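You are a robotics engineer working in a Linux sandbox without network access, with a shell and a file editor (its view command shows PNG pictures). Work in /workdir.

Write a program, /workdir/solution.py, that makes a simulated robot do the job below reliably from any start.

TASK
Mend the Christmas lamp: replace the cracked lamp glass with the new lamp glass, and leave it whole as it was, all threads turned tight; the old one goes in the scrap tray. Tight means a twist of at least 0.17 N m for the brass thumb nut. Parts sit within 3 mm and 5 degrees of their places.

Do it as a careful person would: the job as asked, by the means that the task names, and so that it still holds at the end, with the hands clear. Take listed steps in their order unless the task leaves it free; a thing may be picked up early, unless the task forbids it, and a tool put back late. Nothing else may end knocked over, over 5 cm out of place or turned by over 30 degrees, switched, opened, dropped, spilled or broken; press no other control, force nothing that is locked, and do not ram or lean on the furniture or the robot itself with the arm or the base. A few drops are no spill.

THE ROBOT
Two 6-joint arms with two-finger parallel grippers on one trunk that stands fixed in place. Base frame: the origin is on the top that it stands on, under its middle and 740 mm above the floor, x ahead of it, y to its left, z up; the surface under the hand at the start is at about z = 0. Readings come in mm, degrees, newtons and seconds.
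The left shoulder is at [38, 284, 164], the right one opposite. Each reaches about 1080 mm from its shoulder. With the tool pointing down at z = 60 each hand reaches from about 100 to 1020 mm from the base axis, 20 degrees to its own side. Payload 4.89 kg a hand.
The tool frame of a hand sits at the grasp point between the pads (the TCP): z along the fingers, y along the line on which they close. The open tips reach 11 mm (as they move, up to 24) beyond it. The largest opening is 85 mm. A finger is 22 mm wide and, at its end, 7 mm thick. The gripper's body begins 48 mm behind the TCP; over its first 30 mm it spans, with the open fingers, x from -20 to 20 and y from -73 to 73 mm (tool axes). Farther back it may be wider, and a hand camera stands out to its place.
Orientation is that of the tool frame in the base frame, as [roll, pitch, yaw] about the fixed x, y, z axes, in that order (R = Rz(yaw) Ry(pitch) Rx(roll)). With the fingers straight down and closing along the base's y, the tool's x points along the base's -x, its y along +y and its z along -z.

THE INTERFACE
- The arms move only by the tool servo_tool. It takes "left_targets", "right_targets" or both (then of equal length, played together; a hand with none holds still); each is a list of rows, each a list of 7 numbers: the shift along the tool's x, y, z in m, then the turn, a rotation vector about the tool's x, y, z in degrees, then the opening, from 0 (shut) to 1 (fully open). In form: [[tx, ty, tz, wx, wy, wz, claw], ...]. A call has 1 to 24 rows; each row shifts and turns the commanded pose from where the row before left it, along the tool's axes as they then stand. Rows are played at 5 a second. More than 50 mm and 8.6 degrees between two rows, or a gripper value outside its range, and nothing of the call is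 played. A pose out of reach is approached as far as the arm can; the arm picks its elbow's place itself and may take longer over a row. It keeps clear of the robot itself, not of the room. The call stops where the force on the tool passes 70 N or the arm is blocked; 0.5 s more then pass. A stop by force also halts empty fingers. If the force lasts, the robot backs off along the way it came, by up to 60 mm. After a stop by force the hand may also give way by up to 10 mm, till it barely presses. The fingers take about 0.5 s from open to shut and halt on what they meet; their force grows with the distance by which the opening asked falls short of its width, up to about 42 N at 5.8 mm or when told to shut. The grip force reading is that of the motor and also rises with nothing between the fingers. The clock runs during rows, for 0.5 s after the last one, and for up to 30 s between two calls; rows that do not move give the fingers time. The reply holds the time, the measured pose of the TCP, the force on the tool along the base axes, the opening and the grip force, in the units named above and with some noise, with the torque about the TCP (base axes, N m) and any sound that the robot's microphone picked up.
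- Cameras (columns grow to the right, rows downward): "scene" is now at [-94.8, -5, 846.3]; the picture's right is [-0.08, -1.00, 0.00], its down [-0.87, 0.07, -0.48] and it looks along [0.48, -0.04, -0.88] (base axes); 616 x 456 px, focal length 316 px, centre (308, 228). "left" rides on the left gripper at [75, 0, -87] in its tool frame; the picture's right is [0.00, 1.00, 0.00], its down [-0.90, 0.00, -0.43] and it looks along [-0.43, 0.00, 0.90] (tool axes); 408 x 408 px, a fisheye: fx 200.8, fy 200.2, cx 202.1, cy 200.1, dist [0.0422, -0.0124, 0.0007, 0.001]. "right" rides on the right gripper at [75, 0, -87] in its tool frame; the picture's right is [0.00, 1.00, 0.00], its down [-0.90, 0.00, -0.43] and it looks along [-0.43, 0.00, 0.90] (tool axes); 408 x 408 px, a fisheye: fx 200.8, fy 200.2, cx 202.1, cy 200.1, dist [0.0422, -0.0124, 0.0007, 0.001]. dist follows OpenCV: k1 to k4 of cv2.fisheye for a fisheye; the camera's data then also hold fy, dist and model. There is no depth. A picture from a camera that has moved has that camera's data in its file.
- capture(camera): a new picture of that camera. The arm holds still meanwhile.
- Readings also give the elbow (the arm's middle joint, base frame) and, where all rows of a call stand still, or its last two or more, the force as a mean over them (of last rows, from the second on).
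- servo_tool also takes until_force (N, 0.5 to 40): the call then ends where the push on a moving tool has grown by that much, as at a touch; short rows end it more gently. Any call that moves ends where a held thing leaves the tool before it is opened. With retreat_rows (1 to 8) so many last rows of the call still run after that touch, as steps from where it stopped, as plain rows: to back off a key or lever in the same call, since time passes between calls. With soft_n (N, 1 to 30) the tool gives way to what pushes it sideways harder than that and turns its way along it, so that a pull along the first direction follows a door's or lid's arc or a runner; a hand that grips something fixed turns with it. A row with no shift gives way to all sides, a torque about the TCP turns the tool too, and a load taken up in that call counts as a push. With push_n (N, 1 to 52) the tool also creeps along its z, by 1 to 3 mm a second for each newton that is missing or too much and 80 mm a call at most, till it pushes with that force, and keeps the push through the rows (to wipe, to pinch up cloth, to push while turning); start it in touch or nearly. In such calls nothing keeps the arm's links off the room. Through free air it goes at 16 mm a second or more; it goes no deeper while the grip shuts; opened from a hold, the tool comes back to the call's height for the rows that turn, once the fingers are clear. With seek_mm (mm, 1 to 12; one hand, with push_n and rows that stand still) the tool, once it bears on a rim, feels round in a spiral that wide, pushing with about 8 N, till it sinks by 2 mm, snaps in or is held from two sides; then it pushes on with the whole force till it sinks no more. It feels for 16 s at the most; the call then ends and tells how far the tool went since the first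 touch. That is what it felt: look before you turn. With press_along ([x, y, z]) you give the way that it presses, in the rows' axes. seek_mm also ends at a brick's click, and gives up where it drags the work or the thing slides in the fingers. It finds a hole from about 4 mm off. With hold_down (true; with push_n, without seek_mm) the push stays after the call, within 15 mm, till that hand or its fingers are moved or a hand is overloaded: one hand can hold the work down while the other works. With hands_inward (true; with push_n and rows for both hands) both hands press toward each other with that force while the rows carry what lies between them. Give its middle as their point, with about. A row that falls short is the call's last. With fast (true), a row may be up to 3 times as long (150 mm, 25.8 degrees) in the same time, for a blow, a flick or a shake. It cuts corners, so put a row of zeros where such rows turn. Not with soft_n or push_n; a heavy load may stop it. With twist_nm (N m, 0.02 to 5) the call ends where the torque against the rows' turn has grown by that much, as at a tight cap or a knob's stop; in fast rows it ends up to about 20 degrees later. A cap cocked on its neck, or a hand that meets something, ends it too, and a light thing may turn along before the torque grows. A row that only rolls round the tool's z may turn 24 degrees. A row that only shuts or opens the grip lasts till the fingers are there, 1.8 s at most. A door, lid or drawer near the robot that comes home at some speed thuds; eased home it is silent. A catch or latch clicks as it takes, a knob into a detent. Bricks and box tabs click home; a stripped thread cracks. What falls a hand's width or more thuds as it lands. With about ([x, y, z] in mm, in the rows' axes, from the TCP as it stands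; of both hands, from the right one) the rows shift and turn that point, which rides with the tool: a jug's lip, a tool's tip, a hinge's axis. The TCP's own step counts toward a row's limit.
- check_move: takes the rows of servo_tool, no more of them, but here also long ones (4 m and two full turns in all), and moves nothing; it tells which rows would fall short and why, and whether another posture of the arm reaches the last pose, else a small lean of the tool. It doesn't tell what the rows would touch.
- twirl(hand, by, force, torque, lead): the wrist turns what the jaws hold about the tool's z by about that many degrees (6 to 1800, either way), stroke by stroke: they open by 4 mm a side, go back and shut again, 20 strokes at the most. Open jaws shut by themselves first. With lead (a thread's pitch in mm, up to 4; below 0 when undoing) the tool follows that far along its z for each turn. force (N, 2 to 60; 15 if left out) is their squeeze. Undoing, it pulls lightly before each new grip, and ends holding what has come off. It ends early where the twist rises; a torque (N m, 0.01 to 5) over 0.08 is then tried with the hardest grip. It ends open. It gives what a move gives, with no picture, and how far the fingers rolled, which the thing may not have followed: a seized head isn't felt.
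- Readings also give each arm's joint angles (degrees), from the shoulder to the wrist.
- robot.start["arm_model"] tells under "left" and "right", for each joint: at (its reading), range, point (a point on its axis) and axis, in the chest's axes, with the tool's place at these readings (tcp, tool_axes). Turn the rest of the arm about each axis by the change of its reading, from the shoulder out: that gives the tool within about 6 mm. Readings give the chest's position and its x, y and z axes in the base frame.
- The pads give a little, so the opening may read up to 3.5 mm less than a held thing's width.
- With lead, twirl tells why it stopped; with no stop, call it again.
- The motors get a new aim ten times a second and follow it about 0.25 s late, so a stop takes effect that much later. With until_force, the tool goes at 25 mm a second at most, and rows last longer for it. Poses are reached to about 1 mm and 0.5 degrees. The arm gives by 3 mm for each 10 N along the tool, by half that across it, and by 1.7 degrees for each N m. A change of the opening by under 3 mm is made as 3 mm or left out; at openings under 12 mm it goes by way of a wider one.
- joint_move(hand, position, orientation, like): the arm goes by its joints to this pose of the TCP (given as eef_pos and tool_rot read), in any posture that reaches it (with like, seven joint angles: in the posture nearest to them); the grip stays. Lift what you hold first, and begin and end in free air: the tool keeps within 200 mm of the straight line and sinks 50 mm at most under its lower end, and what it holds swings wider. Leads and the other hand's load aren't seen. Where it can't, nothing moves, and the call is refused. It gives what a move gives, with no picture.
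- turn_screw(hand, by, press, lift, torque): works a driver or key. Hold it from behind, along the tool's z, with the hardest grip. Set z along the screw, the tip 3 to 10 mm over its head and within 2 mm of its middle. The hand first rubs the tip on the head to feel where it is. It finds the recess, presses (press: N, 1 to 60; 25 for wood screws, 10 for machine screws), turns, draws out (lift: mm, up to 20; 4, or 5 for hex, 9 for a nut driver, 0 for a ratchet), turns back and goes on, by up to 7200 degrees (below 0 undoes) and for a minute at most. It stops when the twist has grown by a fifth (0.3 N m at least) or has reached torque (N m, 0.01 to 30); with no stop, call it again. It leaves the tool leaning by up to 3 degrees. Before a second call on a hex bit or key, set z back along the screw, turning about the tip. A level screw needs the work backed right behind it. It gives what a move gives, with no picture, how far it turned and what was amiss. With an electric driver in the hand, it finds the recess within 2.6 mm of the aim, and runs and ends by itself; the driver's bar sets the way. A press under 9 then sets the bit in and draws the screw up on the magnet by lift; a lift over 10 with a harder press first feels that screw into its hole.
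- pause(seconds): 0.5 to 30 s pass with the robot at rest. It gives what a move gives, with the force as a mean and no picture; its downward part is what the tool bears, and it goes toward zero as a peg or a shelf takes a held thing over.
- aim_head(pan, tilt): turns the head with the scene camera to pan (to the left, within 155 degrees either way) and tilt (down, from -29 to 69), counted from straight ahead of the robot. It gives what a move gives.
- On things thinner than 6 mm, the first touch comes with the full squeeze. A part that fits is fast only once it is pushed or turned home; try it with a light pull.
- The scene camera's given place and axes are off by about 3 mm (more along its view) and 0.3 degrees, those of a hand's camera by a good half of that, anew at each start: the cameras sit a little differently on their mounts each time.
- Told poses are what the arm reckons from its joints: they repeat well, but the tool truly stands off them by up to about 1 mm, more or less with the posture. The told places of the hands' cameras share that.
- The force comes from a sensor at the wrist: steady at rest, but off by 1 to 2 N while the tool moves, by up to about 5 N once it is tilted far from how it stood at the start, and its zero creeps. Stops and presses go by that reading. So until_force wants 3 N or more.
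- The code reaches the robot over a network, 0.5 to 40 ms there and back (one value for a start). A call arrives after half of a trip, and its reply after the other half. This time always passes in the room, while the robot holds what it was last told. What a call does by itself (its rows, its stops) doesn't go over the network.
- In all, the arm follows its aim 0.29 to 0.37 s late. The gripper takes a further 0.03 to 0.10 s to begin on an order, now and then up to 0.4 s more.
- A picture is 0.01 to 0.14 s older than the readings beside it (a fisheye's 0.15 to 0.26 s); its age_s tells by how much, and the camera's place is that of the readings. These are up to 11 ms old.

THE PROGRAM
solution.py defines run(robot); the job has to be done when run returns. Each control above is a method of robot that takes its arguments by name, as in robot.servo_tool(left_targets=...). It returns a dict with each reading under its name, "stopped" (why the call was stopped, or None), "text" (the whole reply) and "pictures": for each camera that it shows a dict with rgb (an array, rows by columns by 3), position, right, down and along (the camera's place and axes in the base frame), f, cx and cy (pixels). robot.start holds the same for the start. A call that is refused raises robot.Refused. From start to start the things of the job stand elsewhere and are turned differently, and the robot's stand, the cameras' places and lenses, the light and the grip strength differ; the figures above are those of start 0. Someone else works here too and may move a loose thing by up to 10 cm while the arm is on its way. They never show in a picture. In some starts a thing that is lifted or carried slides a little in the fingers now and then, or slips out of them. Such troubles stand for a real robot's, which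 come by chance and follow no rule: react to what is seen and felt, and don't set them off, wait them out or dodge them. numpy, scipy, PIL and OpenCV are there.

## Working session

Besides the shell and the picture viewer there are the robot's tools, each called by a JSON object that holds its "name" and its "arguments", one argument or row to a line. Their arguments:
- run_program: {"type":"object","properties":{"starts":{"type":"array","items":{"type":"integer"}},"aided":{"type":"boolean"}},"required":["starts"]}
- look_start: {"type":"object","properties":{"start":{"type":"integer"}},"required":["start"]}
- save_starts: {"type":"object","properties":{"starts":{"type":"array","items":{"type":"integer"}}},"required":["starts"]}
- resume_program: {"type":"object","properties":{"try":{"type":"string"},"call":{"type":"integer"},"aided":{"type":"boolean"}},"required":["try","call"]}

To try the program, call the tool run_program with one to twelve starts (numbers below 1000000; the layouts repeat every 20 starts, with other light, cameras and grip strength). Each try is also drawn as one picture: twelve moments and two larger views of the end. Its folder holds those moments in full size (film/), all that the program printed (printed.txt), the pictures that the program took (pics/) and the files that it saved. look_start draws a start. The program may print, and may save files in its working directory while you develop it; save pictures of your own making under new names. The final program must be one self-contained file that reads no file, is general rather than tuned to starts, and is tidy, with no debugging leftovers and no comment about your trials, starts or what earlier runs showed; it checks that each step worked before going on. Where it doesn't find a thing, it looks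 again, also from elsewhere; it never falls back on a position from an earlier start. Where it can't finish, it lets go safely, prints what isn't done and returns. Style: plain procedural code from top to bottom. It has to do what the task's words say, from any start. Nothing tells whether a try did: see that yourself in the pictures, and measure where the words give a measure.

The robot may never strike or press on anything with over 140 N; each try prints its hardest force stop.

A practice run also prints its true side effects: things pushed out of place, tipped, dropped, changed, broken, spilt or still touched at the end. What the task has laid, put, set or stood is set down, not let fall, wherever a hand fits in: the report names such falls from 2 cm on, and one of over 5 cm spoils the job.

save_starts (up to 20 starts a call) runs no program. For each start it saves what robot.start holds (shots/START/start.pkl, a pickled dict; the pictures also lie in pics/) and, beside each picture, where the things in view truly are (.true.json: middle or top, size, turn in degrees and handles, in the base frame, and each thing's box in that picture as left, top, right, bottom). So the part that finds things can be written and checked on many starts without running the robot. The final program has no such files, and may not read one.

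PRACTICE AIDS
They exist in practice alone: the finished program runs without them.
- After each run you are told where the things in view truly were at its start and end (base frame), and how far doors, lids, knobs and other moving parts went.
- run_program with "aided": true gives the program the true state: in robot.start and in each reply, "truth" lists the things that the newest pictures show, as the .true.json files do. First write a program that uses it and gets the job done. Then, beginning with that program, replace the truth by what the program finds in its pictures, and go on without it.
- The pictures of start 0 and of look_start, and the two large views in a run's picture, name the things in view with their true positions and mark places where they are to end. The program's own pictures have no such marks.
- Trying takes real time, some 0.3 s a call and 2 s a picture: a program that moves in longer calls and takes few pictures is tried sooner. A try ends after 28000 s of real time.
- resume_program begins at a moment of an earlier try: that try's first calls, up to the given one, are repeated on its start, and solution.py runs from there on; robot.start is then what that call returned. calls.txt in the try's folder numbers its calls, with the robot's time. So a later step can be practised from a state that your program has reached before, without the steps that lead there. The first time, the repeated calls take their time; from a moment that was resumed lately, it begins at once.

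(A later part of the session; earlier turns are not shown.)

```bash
        turns = yaws[scores[:, k].argmax()] + np.arange(-6, 7, 2 if kind['period'] else 99)
        fine = match(view, kind, near, turns)
        weight = np.exp((fine - fine.max()) / 0.02)
        weight /= weight.sum()
        found.append((fine.max(), (weight.sum(0) @ near, rotation(z=weight.sum(1) @ turns))))
    return [frame for score, frame in sorted(found, key=lambda f: -f[0]) if score > 0.55]


def contour(shape, eye):
    """The points of a shape's edges that an eye above it sees, with their tangents."""
    points, tangents = [], []
    for s in shape:
        rim, flat = s['rim'], np.zeros(len(s['rim']))
        facing = ((eye[:2] - rim) * s['outward']).sum(1)
        for edge, keep, z in (('top', flat == 0, s['high']), ('far', facing <= 0, s['high']), ('foot', facing > 0, s['low'])):
            if edge in s['edges']:
                points.append(np.c_[rim, flat + z][keep])
                tangents.append(np.c_[-s['outward'][:, 1], s['outward'][:, 0], flat][keep])
        heights = np.arange(s['low'] + 2, s['high'] - 1, 4.0)
        for k in np.nonzero(facing * np.roll(facing, 1) < 0)[0] if 'side' in s['edges'] else ():
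            graze = rim[k] + facing[k] / (facing[k] - facing[k - 1]) * (rim[k - 1] - rim[k])
            points.append(np.c_[np.tile(graze, (len(heights), 1)), heights])
            tangents.append(np.tile(np.sign(facing[k]) * UP, (len(heights), 1)))
    points, tangents = np.vstack(points), np.vstack(tangents)
    seen = np.ones(len(points), bool)
    for s in shape:
        for z in np.linspace(s['low'], s['high'], 2 + int((s['high'] - s['low']) / 6)):
            way = (z - points[:, 2:]) / (eye[2] - points[:, 2:])
            seen &= (way[:, 0] < 0.002) | (outside(s, points + way * (eye - points)) > -0.4)
    return points[seen], tangents[seen]


def find_edges(view, shape, frame, shift, span):
    """Looks across a shape's edges, within span pixels: their points, normals, the pixels found and their weights."""
    points, tangents = contour(shape, placed(inverse(frame), nudged(view['frame'], shift)[0]))
    pixels = project(view, placed(frame, points), shift)
    clear = sample(view['clear'], pixels) > 0.9
    points, tangents, pixels = points[clear], tangents[clear], pixels[clear]
    way = project(view, placed(frame, points + 0.1 * tangents), shift) - pixels
    normals = way[:, ::-1] * [-1, 1] / np.linalg.norm(way, axis=1, keepdims=True)
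    steps = np.arange(-span - 1.25, span + 1.26, 0.25)
    profile = np.array([sample(layer, pixels[:, None] + steps[:, None] * normals[:, None]) for layer in view['layers']])
    slope = np.linalg.norm(profile[..., 8:] - profile[..., :-8], axis=0)
    steps, inner = steps[5:-5], slope[:, 1:-1]
    peaks = inner * (inner >= slope[:, :-2]) * (inner > slope[:, 2:])
    best = (peaks * np.exp(-0.5 * (steps / span) ** 2)).argmax(1)
    weights = np.clip((peaks[np.arange(len(points)), best] - 0.03) / 0.12, 0, 1)
    return points, normals, pixels + steps[best, None] * normals, weights


def edge_misses(views, found, frame, change):
    return np.concatenate([((project(view, placed(nudged(frame, change), points), change[6:]) - pixels) * normals).sum(1)
                           for view, (points, normals, pixels, _) in zip(views, found)])


def fit(views, shape, frame, spread):
    """Moves a shape onto the edges in some views.

    spread says how far it may well shift and turn along its own axes and, after these six, the camera along its own.
    Returns the frame, the share of its edges that were found, and the camera's shift."""
    spread = np.r_[spread, np.zeros(12 - len(spread))]
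    free, change = np.nonzero(spread)[0], np.zeros(12)
    for span in (6, 4, 3, 2.5, 2, 2):
        found = [find_edges(view, shape, nudged(frame, change), change[6:], span) for view in views]
        weights = np.concatenate([f[3] for f in found])
        if min(len(f[3]) for f in found) < 12:
            return frame, 0.0, change[6:]
        miss = edge_misses(views, found, frame, change)
        slopes = np.array([edge_misses(views, found, frame, change + 0.01 * np.eye(12)[k]) - miss for k in free]).T / 0.01
        step = np.zeros(len(free))
        for _ in range(6):
            trust = weights / (1 + ((miss + slopes @ step) / (0.25 * span)) ** 2)
            step = -np.linalg.solve(slopes.T @ (slopes * trust[:, None]) + np.diag(spread[free] ** -2.0),
                                    slopes.T @ (trust * miss) + change[free] / spread[free] ** 2)
        change[free] += step
    return nudged(frame, change), np.mean((abs(miss + slopes @ step) < 1) & (weights > 0.2)), change[6:]


# ---------------------------------------------------------------- the arms

def tool_of(hand):
    return np.array(now[hand + '_eef_pos'], float), Rotation.from_euler('xyz', now[hand + '_tool_rot'], degrees=True).as_matrix()


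def pointing_down(point, yaw):
    return np.array(point, float), rotation(z=yaw) @ FINGERS_DOWN


def wrist_of(hand):
    return now[hand + '_joint angles'][6]


def from_base(hand, point):
    return point[:2] - robot.start['arm_model'][hand]['point'][0][:2]


def middle_yaw(hand, point):
    """The tool's yaw at a point with the wrist in the middle of its range."""
    x, y = from_base(hand, point)
    return np.degrees(np.arctan2(y, x) - SIDE[hand] * np.arcsin(min(133 / np.hypot(x, y), 1)))


def wrist_at(hand, tool):
    return SIDE[hand] * wrapped(middle_yaw(hand, tool[0]) - yaw_of(tool[1]))


def holds(hand, name):
    return abs(now[hand + '_opening'] - kind_of(name)['width']) < 2.5


def servo(hand, rows, **options):
    """Plays rows of shifts and turns; returns why they were stopped, if they were."""
    rows = [[*(float(v) / 1000 for v in row[:3]), *map(float, row[3:]), claw[hand] / 85] for row in rows]
    for first in range(0, len(rows), 24):
        now.update(robot.servo_tool(**{hand + '_targets': rows[first:first + 24]}, **options))
        if hand in held and not holds(hand, held[hand][0]):
            name, hold = held.pop(hand)
            point, axes = joined(tool_of(hand), hold)
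            where[name] = np.array([*point[:2], BOARD_TOP]), rotation(z=yaw_of(axes))
            now.update(robot.pause(seconds=1.5))
            raise Dropped(name)
        if now['stopped']:
            break
    return now['stopped']


def grip(hand, opening):
    claw[hand] = opening
    servo(hand, np.zeros((2, 6)))


def move(hand, goal, step=40.0, **options):
    """Goes straight to a pose, turning the way that the wrist's range allows."""
    point, axes = tool_of(hand)
    yaws = [middle_yaw(hand, tool[0]) - SIDE[hand] * wrist_at(hand, tool) for tool in ((point, axes), goal)]
    leans = [Rotation.from_matrix(FINGERS_DOWN @ rotation(z=-yaw) @ a).as_rotvec(degrees=True)
             for yaw, a in zip(yaws, (axes, goal[1]))]
    turn = abs(yaws[1] - yaws[0]) + np.linalg.norm(leans[1] - leans[0])
    count = int(max(np.linalg.norm(goal[0] - point) / step, turn / 8.2)) + 1
    rows = []
    for yaw, lean in zip(np.linspace(*yaws, count + 1)[1:], np.linspace(*leans, count + 1)[1:]):
        after = rotation(z=yaw) @ FINGERS_DOWN @ rotation(*lean)
        rows.append([*((goal[0] - point) @ axes / count), *Rotation.from_matrix(axes.T @ after).as_rotvec(degrees=True)])
        axes = after
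    return servo(hand, rows, **options)


def roll(hand, angle, sink=0.0, step=24.0, **options):
    """Turns the tool about its own axis, clockwise from above, after a row that gives the fingers time."""
    count = int(abs(angle) / step) + 1
    return servo(hand, [np.zeros(6)] + [[0, 0, sink / count, 0, 0, angle / count]] * count, **options)


def safe_height(hand):
    """The TCP's height from which the fingers, and what they hold, pass over everything."""
    tops = [where[name][0][2] + max(s['high'] for s in shape_of(name)) for name in standing()]
    return max(tops, default=250) + 20 + (kind_of(held[hand][0])['grasp'] if hand in held else 25)


def travel(hand, goal):
    """Goes to a pose by way of free air."""
    point, axes = tool_of(hand)
    height = safe_height(hand)
    ways = [(np.array([*point[:2], height]), axes)] if point[2] < height - 3 else []
    ways += [(np.array([*goal[0][:2], height]), goal[1])] if goal[0][2] < height - 3 else []
    for way in ways + [goal]:
        if move(hand, way):
            raise Unfinished('the %s arm was stopped on its way: %s' % (hand, now['stopped']))


def come_over(hand, goal, gap):
    """Closes in exactly over a pose; the arm takes up small corrections only along with a longer step."""
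    for height in (10, 5, 0, 4, 0, 4, 0):
        move(hand, raised(goal, gap + height))
        if height == 0 and apart(tool_of(hand), goal) < 0.4:
            break


def lower(hand, goal, beyond, step, force=4):
    """Goes down by feel to a pose, or so far beyond it; returns how far over the pose it ended."""
    point, axes = tool_of(hand)
    count = int((point[2] - goal[0][2] + beyond) / step) + 1
    way = -(point[2] - goal[0][2] + beyond) * UP @ axes / count
    servo(hand, [[*way, 0, 0, 0]] * count, until_force=force)
    return tool_of(hand)[0][2] - goal[0][2]


def rise(hand, height, step=40.0, **options):
    return move(hand, raised(tool_of(hand), height), step, **options)


def park(hand):
    travel(hand, pointing_down([360, -460 * SIDE[hand], 350], 0))


def clearance(points, but=()):
    """How near some points come to the things that stand about."""
    least = np.inf
    for name in standing(but):
        local = placed(inverse(where[name]), points)
        for s in shape_of(name):
            least = min(least, np.maximum(outside(s, local), local[:, 2] - s['high']).min())
    return least


def hand_points(opening):
    """Points on the fingers, the wrist and the camera, in the tool's frame."""
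    wrist = np.c_[42 * RAYS[::4], np.full(12, -78)]
    camera = [(x, y, -68) for x in (50, 75, 98) for y in (-22, 0, 22)]
    return np.vstack([gripper_boxes(opening).reshape(-1, 3), wrist, camera])


def best_pose(hand, name, poses, but=()):
    """Of some poses of the tool at a part, one that leaves room round the open hand and needs little turning."""
    points = hand_points(kind_of(name)['wide'])
    poses = [tool for tool in poses if abs(wrist_at(hand, tool)) < 162]
    merits = [min(clearance(placed(tool, points), (name, *but)), 14) - 0.01 * abs(wrist_at(hand, tool) - wrist_of(hand))
              for tool in poses]
    return poses[int(np.argmax(merits))]


def grasp_pose(hand, name):
    """The roof is taken along its length, so that the camera sees both its ends; round parts any way round."""
    kind, (point, axes) = kind_of(name), where[name]
    yaws = yaw_of(axes) + 90 + np.arange(0, 360, kind['period'] or 15)
    return best_pose(hand, name, [pointing_down(point + kind['grasp'] * axes[:, 2], yaw) for yaw in yaws])


def release_pose(hand, place, but=()):
    """The pose of the tool that brings the part in the hand to a place."""
    name, hold = held[hand]
    yaws = np.arange(0, 360, 360 if kind_of(name)['period'] else 15)
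    poses = [joined((place[0], place[1] @ rotation(z=yaw)), inverse(hold)) for yaw in yaws]
    return best_pose(hand, name, poses, but) if len(poses) > 1 else poses[0]


# ---------------------------------------------------------------- finding things

def look(hand):
    """A view from a hand that has come to rest; pictures are a little older than the readings."""
    servo(hand, np.zeros((1, 6)))
    return prepare(robot.capture(camera=hand)['pictures'][hand], hand)


def look_down_on(hand, point, yaw, extra=0):
    """A view from straight above a point, without what the hand holds."""
    tool = pointing_down([*point[:2], safe_height(hand) + extra], yaw)
    travel(hand, (placed(tool, [-75, 0, 0]), tool[1]))
    view = look(hand)
    if hand in held:
        name, hold = held[hand]
        view = masked(view, bodies_of(shape_of(name), joined(tool_of(hand), hold)))
    return view


def ground_near(point, reach, step):
    """Places near a point, on the board or just off it, but not behind it, where the leaflet shows pictures of the parts."""
    points = np.array([*point[:2], BOARD_TOP]) + square(reach, step)
    across = placed(inverse(where['board']), points)[:, 1] * np.sign(where['board'][1][0, 1])
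    return points[(across < 160) & (outside(BOARD[0], placed(inverse(where['board']), points)) < 110)]


def spread_of(name, lifted=0.3, tilted=0):
    return [5, 5, lifted, tilted, tilted, 5 if kind_of(name)['period'] else 0]


def spot(view, name, reach):
    """Looks for a thing within reach of its last place, and notes where it is; returns whether it was found."""
    kind, last = kind_of(name), where[name]
    twins = [other for other in standing([name]) if kind_of(other) is kind]
    tries = [(last, spread_of(name))]
    if name in SEATS and apart(last, seat_of(name)) < 25 and name not in fitted:
        tries += [(raised(seat_of(name), lift), spread_of(name, 3, 3)) for lift in (0, 6, 14)]
    for stage in ('as it was', 'elsewhere'):
        for frame, spread in tries:
            frame, quality, _ = fit([view], shape_of(name), frame, spread)
            colour = share(view, kind['tint'], placed(frame, kind['on']))
            if quality > 0.55 and colour > 0.5 and all(apart(frame, where[twin]) > 15 for twin in twins):
                turn = wrapped(yaw_of(frame[1]) - yaw_of(last[1]), kind['period']) if kind['period'] else 0
                where[name] = frame[0], frame[1] @ rotation(z=yaw_of(last[1]) + turn - yaw_of(frame[1]))
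                return True
        if stage == 'as it was':
            frames = scan(view, kind, ground_near(last[0], reach, kind['step']))
            tries = [(frame, spread_of(name)) for frame in sorted(frames, key=lambda f: apart(f, last))]
    return False


def find(hand, name, yaw):
    """Finds a thing from above, or else from higher up and other sides; returns the view that shows it."""
    for turn, extra, reach in ((0, 0, 130), (0, 0, 130), (90, 60, 200), (-90, 60, 200), (180, 130, 400), (0, 130, 400)):
        last = where[name]
        middle = middle_yaw(hand, last[0])
        view = look_down_on(hand, last[0], middle + np.clip(wrapped(yaw + turn - middle), -150, 150), extra)
        if spot(view, name, reach):
            if apart(where[name], last) > 25 or extra:
                view = look_down_on(hand, where[name][0], yaw)
                if not spot(view, name, 40):
                    continue
            return view
    raise Unfinished('the %s cannot be found' % name)


def survey():
    """Finds the board and what stands on it, roughly, with the head's camera."""
    picture = robot.start['pictures']['scene']
    for tilt in (60, 68, 50, None):
        for name in ('board', 'lamp', 'tray', 'new glass'):
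            if name not in where and (name == 'board' or 'board' in where):
                step = kind_of(name)['step']
                points = (np.array([350, 0, BOARD_TOP]) + square(220, step) if name == 'board'
                          else ground_near(where['board'][0], 360, step))
                frames = scan(prepare(picture), kind_of(name), points)
                where.update({name: frames[0]} if frames else {})
        if len(where) == 4:
            break
        if tilt is None:
            raise Unfinished('the lamp, the tray and the new glass cannot all be found')
        park('right')
        park('left')
        now.update(robot.aim_head(pan=0, tilt=tilt))
        now.update(robot.pause(seconds=0.5))
        picture = robot.capture(camera='scene')['pictures']['scene']
    point, axes = where['lamp']
    where['lamp'] = point, rotation(z=90 + wrapped(yaw_of(axes) - 90, 180))
    fitted.update(('first nut', 'second nut', 'roof', 'cracked glass'))


def calibrate(hand):
    """Learns how a hand's camera sits from views of the whole lamp from four sides."""
    for _ in range(3):
        first = -90 * SIDE[hand] + wrapped(yaw_of(where['lamp'][1]), 90)
        views = [find(hand, 'lamp', first)]
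        for turn, extra in ((90, 0), (180, 40), (270, 0)):
            point, yaw = where['lamp'][0], first + turn * SIDE[hand]
            if extra:
                views.append(look_down_on(hand, point, yaw, extra))
            else:
                travel(hand, pointing_down([*point[:2], safe_height(hand)], yaw))
                views.append(look(hand))
        frame, quality, shift = fit(views, shape_of('lamp'), where['lamp'], [5, 5, 0.2, 0, 0, 3, 2, 2, 2, 0.2, 0.2, 0.2])
        if quality > 0.6:
            where['lamp'], mount[hand] = frame, shift
            return
    raise Unfinished('the lamp does not look as it should')


def see_hold(hand):
    """Measures how the part sits in the fingers; returns how far it has slid, or infinity if it cannot be made out."""
    name, hold = held[hand]
    view, tool = look(hand), tool_of(hand)
    spread = [3, 3, 0] if 'nut' in name else spread_of(name, 3, 2)
    frame, quality, _ = fit([view], shape_of(name), joined(tool, hold), spread)
    if quality < 0.55:
        return np.inf
    held[hand] = name, joined(inverse(tool), frame)
    return np.linalg.norm(held[hand][1][0] - hold[0])


# ---------------------------------------------------------------- taking and setting down

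def take(hand, name):
    """Finds a part and grips it, until it is seen between the fingers."""
    kind = kind_of(name)
    if name in fitted:
        fitted.remove(name)
        where[name] = seat_of(name)
    for _ in range(8):
        claw[hand] = kind['wide']
        above = find(hand, name, yaw_of(grasp_pose(hand, name)[1]))
        for other in standing([name, 'lamp']):
            spot(above, other, 110)
        tool = grasp_pose(hand, name)
        travel(hand, raised(tool, 35))
        frame, quality, _ = fit([above, look(hand)], shape_of(name), where[name], spread_of(name, 2))
        if quality < 0.55:
            continue
        if abs(frame[0][2] - where[name][0][2]) < 2:
            frame = raised(frame, where[name][0][2] - frame[0][2])
        where[name] = frame
        tool = frame[0] + kind['grasp'] * frame[1][:, 2], tool[1]
        come_over(hand, tool, 15)
        if lower(hand, tool, 0, 4, 6) < 2:
            grip(hand, kind['tight'])
            if holds(hand, name):
                held[hand] = name, joined(inverse(tool_of(hand)), frame)
                if see_hold(hand) < 3:
                    return
                del held[hand]
            grip(hand, kind['wide'])
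    raise Unfinished('the %s cannot be gripped' % name)


def let_go(hand):
    name, hold = held.pop(hand)
    point, axes = joined(tool_of(hand), hold)
    where[name] = point, rotation(z=yaw_of(axes))
    grip(hand, kind_of(name)['wide'])
    rise(hand, 35)


def free_place(hand):
    """A place on the board, near the hand, with room for the part in it and for the hand."""
    name, hold = held[hand]
    kind, axes = kind_of(name), rotation(z=yaw_of(where['lamp'][1]))
    footprint = np.vstack([band(kind['shape'][0], 0, [0], 16), np.zeros(3)])
    best, choice = -np.inf, None
    for point in placed(where['board'], square(300, 20) * [1, 0.5, 0]):
        inside = -outside(BOARD[0], placed(inverse(where['board']), placed((point, axes), footprint))).max()
        room = min(clearance(placed((point, axes), footprint)), 2 * inside, 55)
        merit = room - 0.1 * apart((point, axes), where['lamp']) + 0.2 * min(np.linalg.norm(from_base(hand, point)) - 380, 0)
        if merit > best:
            best, choice = merit, (np.array([*point[:2], BOARD_TOP]), axes)
    return choice


def set_down(hand, place, but=()):
    """Sets the part down, unless it meets something too early; returns whether it did."""
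    tool = release_pose(hand, place, but)
    travel(hand, raised(tool, 22))
    unsure = see_hold(hand) > 1
    tool = joined(place, inverse(held[hand][1])) if kind_of(held[hand][0])['period'] else tool
    if lower(hand, tool, 10, 2) > (14 if unsure else 5):
        return False
    name = held[hand][0]
    let_go(hand)
    where[name] = np.array([*where[name][0][:2], place[0][2]]), where[name][1]
    return True


def put_aside(hand):
    """Sets the part down on a free place of the board."""
    place = free_place(hand)
    view = look_down_on(hand, place[0], yaw_of(release_pose(hand, place)[1]))
    for other in standing(['lamp']):
        spot(view, other, 110)
    return set_down(hand, free_place(hand))


def put_in_tray(hand):
    name = held[hand][0]
    find(hand, 'tray', yaw_of(tool_of(hand)[1]))
    if not set_down(hand, raised(where['tray'], 4), ['tray']):
        return False
    find(hand, name, yaw_of(tool_of(hand)[1]))
    return apart(where[name], where['tray']) < 35


def put_on_lamp(hand):
    """Brings the part onto its seat, feeling round for it where it does not go down at once."""
    name = held[hand][0]
    lift = THREAD_TURNS if 'nut' in name else 0
    gap = {'nut': 8, 'roof': 19, 'glass': 12}[name.split()[-1]]
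    yaw = yaw_of(release_pose(hand, seat_of(name))[1])
    if 'nut' in name:
        yaw = yaw_of(where['lamp'][1]) + 90
    find(hand, 'lamp', yaw)
    place = raised(seat_of(name), lift)
    place = place[0], rotation(z=yaw - yaw_of(held[hand][1][1].T)) if not kind_of(name)['period'] else place[1]
    travel(hand, raised(joined(place, inverse(held[hand][1])), safe_height(hand) - place[0][2] - kind_of(name)['grasp']))
    if see_hold(hand) > (0.7 if 'nut' in name else 8):
        put_aside(hand)
        return False
    tool = joined(place, inverse(held[hand][1]))
    tool = pointing_down(place[0] - placed((0 * UP, pointing_down(UP, yaw_of(tool[1]))[1]), held[hand][1][0]), yaw_of(tool[1]))
    for dx, dy in [(0, 0)] + [tuple(r * RAYS[k]) for r in (1, 2) for k in range(0, 48, 8)]:
        aim = tool[0] + [dx, dy, 0], tool[1]
        come_over(hand, aim, gap)
        if lower(hand, aim, 3, 1 if 'nut' in name else 1.5) < 1.5:
            break
    else:
        raise Unfinished('the %s does not go onto its seat' % name)
    if 'nut' in name:
        del held[hand]
    else:
        let_go(hand)
    fitted.add(name)
    return True


def transfer(hand, name, put):
    """Takes a part and puts it somewhere; takes it anew whenever it slips out or did not get there."""
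    for _ in range(8):
        try:
            if hand not in held:
                take(hand, name)
            if put(hand):
                return
        except Dropped:
            print('The %s slipped out of the fingers; taking it again.' % name)
    raise Unfinished('the %s cannot be put in its place' % name)


# ---------------------------------------------------------------- the nuts

WRIST_END = 165
NUT_FREE, NUT_LIGHT = 33, 21    # openings: just clear of a nut, and holding it lightly


def twist_of(hand):
    return now[hand + '_wrist_torque'][2]


def wind_back(hand, wrist, height):
    """Turns the open fingers round the nut to a wrist angle, and brings them to a height."""
    claw[hand] = NUT_FREE
    roll(hand, wrist - wrist_of(hand), np.clip(tool_of(hand)[0][2] - height, -1.5, 1.5))


def unscrew(hand, name):
    """Turns a nut off its post, and ends holding it."""
    claw[hand] = NUT_FREE
    find(hand, 'lamp', yaw_of(where['lamp'][1]) - 90)
    point = seat_of(name)[0] + KINDS['nut']['grasp'] * UP
    tool = pointing_down(point, middle_yaw(hand, point) - SIDE[hand] * (WRIST_END - 3))
    travel(hand, raised(tool, 45))
    come_over(hand, tool, 14)
    if lower(hand, tool, 0, 4, 6) > 2:
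        raise Unfinished('the fingers do not get round the %s' % name)
    grip(hand, 0)
    if not holds(hand, name):
        raise Unfinished('the %s is not between the fingers' % name)
    turned = wrist_of(hand)
    roll(hand, -30, step=5)
    turned -= wrist_of(hand)
    for _ in range(12):
        claw[hand] = NUT_LIGHT
        angle = wrist_of(hand) + WRIST_END
        roll(hand, -angle, -angle / 360)
        turned += angle
        if turned > 360 * THREAD_TURNS + 90:
            grip(hand, KINDS['nut']['tight'])
            if not rise(hand, 7, 1.5, until_force=3):
                break
        wind_back(hand, WRIST_END, point[2] + min(turned / 360, THREAD_TURNS))
    else:
        raise Unfinished('the %s does not come off' % name)
    fitted.remove(name)
    where[name] = raised(seat_of(name), THREAD_TURNS)
    if holds(hand, name):
        held[hand] = name, (KINDS['nut']['grasp'] * UP, FINGERS_DOWN)


def screw_tight(hand, name):
    """Runs a nut down from the start of its thread, and tightens it by the wrist's torque."""
    home = seat_of(name)[0][2] + KINDS['nut']['grasp']
    turned = 0.0
    for _ in range(16):
        claw[hand] = NUT_LIGHT
        start = wrist_of(hand)
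        quick = np.clip(360 * THREAD_TURNS - 80 - turned, 0, WRIST_END - start)
        snug = quick > 5 and roll(hand, quick, quick / 360, twist_nm=0.12)
        rest = WRIST_END - wrist_of(hand)
        if not snug and rest > 20:
            snug = roll(hand, rest, rest / 360, step=6, twist_nm=0.1)
        turned += wrist_of(hand) - start
        height = home + max(THREAD_TURNS - turned / 360, 0)
        if snug:
            wind_back(hand, min(wrist_of(hand), 90) - 10, height)
            slack = twist_of(hand)
            grip(hand, 0)
            twists = []
            while len(twists) < 16 and not (len(twists) > 1 and min(twists[-2:]) > TIGHT - 0.03 and twists[-1] > TIGHT):
                servo(hand, [[0, 0, 0, 0, 0, 2.5]])
                twists.append(twist_of(hand) - slack)
            if twists[-1] > TIGHT:
                grip(hand, KINDS['nut']['wide'])
                rise(hand, 45)
                return
        wind_back(hand, -WRIST_END, height)
    raise Unfinished('the %s does not get tight' % name)


# ---------------------------------------------------------------- the job

def mend():
    survey()
    park('right')
    calibrate('left')
    park('left')
    calibrate('right')
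    for nut in ('first nut', 'second nut'):
        unscrew('right', nut)
        transfer('right', nut, put_aside)
    transfer('right', 'roof', put_aside)
    transfer('right', 'cracked glass', put_in_tray)
    park('right')
    transfer('left', 'new glass', put_on_lamp)
    park('left')
    transfer('right', 'roof', put_on_lamp)
    for nut in ('first nut', 'second nut'):
        transfer('right', nut, put_on_lamp)
        screw_tight('right', nut)
    find('right', 'lamp', 0)
    park('right')


def run(the_robot):
    global robot
    robot = the_robot
    now.update(robot.start)
    for hand in SIDE:
        claw[hand], mount[hand] = 85, np.zeros(6)
    try:
        mend()
    except (Unfinished, robot.Refused) as trouble:
        print('Not done:', trouble)
E
cat > dev/shim.py <<'E'


# ================= development logging =================
import pickle as _pk, sys as _sys, time as _time
_log = open('log.txt', 'w'); _n = [0]; _depth = [0]; _truth = [[]]
np.set_printoptions(precision=1, suppress=True, linewidth=200)
def _say(*a): print('%5.0f' % now.get('clock', 0), '  ' * _depth[0], *a, file=_log, flush=True)
_NAMES = {'new glass': 'new lamp glass', 'cracked glass': 'cracked lamp glass', 'roof': 'lamp roof', 'lamp': 'lamp foot', 'tray': 'scrap tray', 'first nut': 'brass thumb nut', 'second nut': 'brass thumb nut'}
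def _err(name, frame):
    ts = [t for t in _truth[0] if t['name'] == _NAMES.get(name) and 'centre' in t]
    if not ts: return ''
    t = min(ts, key=lambda t: np.linalg.norm(np.array(t['centre'][:2]) - frame[0][:2]))
    h = t['size'][2] / 2; c = frame[0] + h * frame[1][:, 2]
    return 'err %s yaw %.1f ttilt %s' % (c - t['centre'], wrapped(yaw_of(frame[1]) - t['yaw'], kind_of(name)['period']) if kind_of(name)['period'] else 0, t['tilt'])
class _Spy:
    def __init__(s, r): s.r = r; s.start = r.start; s.Refused = r.Refused
    def __getattr__(s, k):
        f = getattr(s.r, k)
        def g(**kw):
            r = f(**kw)
            if k == 'capture':
                h = kw['camera']; _truth[0] = r.get('truth') or []
                fr = _sys._getframe(1); st = []
                while fr and len(st) < 12:
                    if fr.f_code.co_name not in ('g', 'w', 'look', 'look_down_on'): st.append(fr.f_code.co_name)
                    fr = fr.f_back
                _pk.dump({'pic': dict(r['pictures'][h]), 'truth': _truth[0], 'hand': h, 'r': {a: b for a, b in now.items() if a not in ('pictures', 'truth', 'arm_model')},
                          'state': dict(mount=mount, where=where, fitted=fitted, held=held, claw=claw)}, open('%03d_%s_%s.pkl' % (_n[0], st[1], st[0]), 'wb'))
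                _say('pic %03d' % _n[0], h); _n[0] += 1
            else:
                x = [l for l in r['text'].split('\n') if l and not l.startswith(('left', 'right', 'chest', 'head', 'clock', 'truth')) and 'as much as was asked' not in l and 'torque grew' not in l]
                if x: _say('TEXT', x, r['left_eef_pos'], r['right_eef_pos'])
            return r
        return g
def _wrap(fn, show=None, enter=False):
    f = globals()[fn]
    def w(*a, **k):
        if enter: _say('>', fn, *[x for x in a if isinstance(x, str)]); _depth[0] += 1
        try: r = f(*a, **k)
        except Exception as e:
            if enter: _say('!', fn, repr(e))
            raise
        finally:
            if enter: _depth[0] -= 1
        if show:
            s = show(r, *a, **k)
            if s: _say(fn, s)
        return r
    globals()[fn] = w
_q = []
_wrap('fit', lambda r, *a, **k: _q.append(round(float(r[1]), 2)))
def _qs():
    s = list(_q); _q.clear(); return s
_wrap('spot', lambda r, view, name, *a, **k: '%s %s %s yaw %.1f tilt %.1f q%s %s' % (name, r, where[name][0], yaw_of(where[name][1]), tilt_of(where[name][1]), _qs(), _err(name, where[name])))
_wrap('see_hold', lambda r, hand: '%.2f hold %s tilt %.1f q%s %s' % (r, held[hand][1][0], tilt_of(held[hand][1][1]), _qs(), _err(held[hand][0], joined(tool_of(hand), held[hand][1]))))
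_wrap('lower', lambda r, hand, goal, *a, **k: 'over %.1f off %s at %s F %s T %s' % (r, (tool_of(hand)[0] - goal[0])[:2], tool_of(hand)[0], now[hand + '_force'], now[hand + '_wrist_torque']))
_wrap('calibrate', lambda r, hand: 'mount %s %s lamp %s q%s %s' % (mount[hand][:3], (mount[hand][3:] * 100).round(), where['lamp'][0], _qs(), _err('lamp', where['lamp'])), True)
_wrap('twist_of', lambda r, hand: '%.2f' % r)
_wrap('wind_back', lambda r, hand, *a: '%s F %s' % (tool_of(hand)[0], now[hand + '_force']))
for _f in ('take', 'put_aside', 'put_in_tray', 'put_on_lamp', 'unscrew', 'screw_tight', 'transfer', 'survey'): _wrap(_f, None, True)
_run = run
def run(r):
    _run(_Spy(r)); _say('END cpu %.0f' % _time.process_time())
E
cat > dev/build.sh <<'E'
cd /workdir; cat dev/core.py dev/shim.py $1 > solution.py; python3 -c "import runpy; runpy.run_path('solution.py')"; rm -f log.txt
E
sh dev/build.sh; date
```

```text
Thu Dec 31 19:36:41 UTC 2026
```

{"name": "run_program", "arguments": {
  "starts": [2,9],
  "aided": true
}}

```text
start 2: the program ran to its end; ended at 268 s after 151 calls; force stops 0; side effects: none; picture: runs/012_start2/film.png
truly, at the start (base frame, mm): new lamp glass middle [280.0, 180.0, 52.0], turned 112.0 degrees; lamp roof middle [265.0, 30.0, 135.0], turned -90.0 degrees; brass thumb nut middle [265.0, 80.0, 128.0], turned -90.0 degrees; brass thumb nut middle [265.0, -20.0, 128.0], turned -90.0 degrees; cracked lamp glass middle [265.0, 30.0, 74.0], turned -90.0 degrees; scrap tray top [325.0, -190.0, 13.0], turned -90.0 degrees; lamp leaflet middle [560.0, 30.0, 133.0], turned -90.0 degrees; scrap tray middle [325.0, -190.0, 19.0], turned -90.0 degrees
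truly, at the end (base frame, mm): new lamp glass middle [280.0, 180.0, 52.0], turned 112.0 degrees; lamp roof middle [381.0, 251.0, 29.0], turned -90.0 degrees; brass thumb nut middle [381.0, 110.0, 17.0], turned 30.0 degrees; brass thumb nut middle [380.0, 31.0, 17.0], turned 31.0 degrees; cracked lamp glass middle [265.0, 30.0, 74.0], turned -90.0 degrees; scrap tray top [325.0, -190.0, 13.0], turned -90.0 degrees; lamp foot middle [265.0, 30.0, 70.0], turned -90.0 degrees; grey project board middle [295.0, 30.0, 5.0], turned -90.0 degrees; lamp leaflet middle [560.0, 30.0, 133.0], turned -90.0 degrees; scrap tray middle [325.0, -190.0, 19.0], turned -90.0 degrees
Not done: the cracked glass cannot be found

start 9: the program ran to its end; ended at 277 s after 154 calls; force stops 0; side effects: none; picture: runs/012_start9/film.png
truly, at the start (base frame, mm): new lamp glass middle [270.0, 63.0, 52.0], turned 43.0 degrees; lamp roof middle [265.0, -70.0, 135.0], turned -90.0 degrees; brass thumb nut middle [265.0, -20.0, 128.0], turned -90.0 degrees; brass thumb nut middle [265.0, -120.0, 128.0], turned -90.0 degrees; cracked lamp glass middle [265.0, -70.0, 74.0], turned -90.0 degrees; scrap tray top [325.0, -290.0, 13.0], turned -90.0 degrees; lamp leaflet middle [560.0, -70.0, 133.0], turned -90.0 degrees; scrap tray middle [325.0, -290.0, 19.0], turned -90.0 degrees
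truly, at the end (base frame, mm): new lamp glass middle [270.0, 63.0, 52.0], turned 43.0 degrees; lamp roof middle [383.0, 74.0, 29.0], turned -90.0 degrees; brass thumb nut middle [383.0, -144.0, 17.0], turned 15.0 degrees; brass thumb nut middle [382.0, -65.0, 17.0], turned 44.0 degrees; cracked lamp glass middle [265.0, -70.0, 74.0], turned -90.0 degrees; scrap tray top [325.0, -290.0, 13.0], turned -90.0 degrees; lamp foot middle [265.0, -70.0, 70.0], turned -90.0 degrees; grey project board middle [295.0, -70.0, 5.0], turned -90.0 degrees; lamp leaflet middle [560.0, -70.0, 133.0], turned -90.0 degrees; scrap tray middle [325.0, -290.0, 19.0], turned -90.0 degrees
Not done: the cracked glass cannot be found
```

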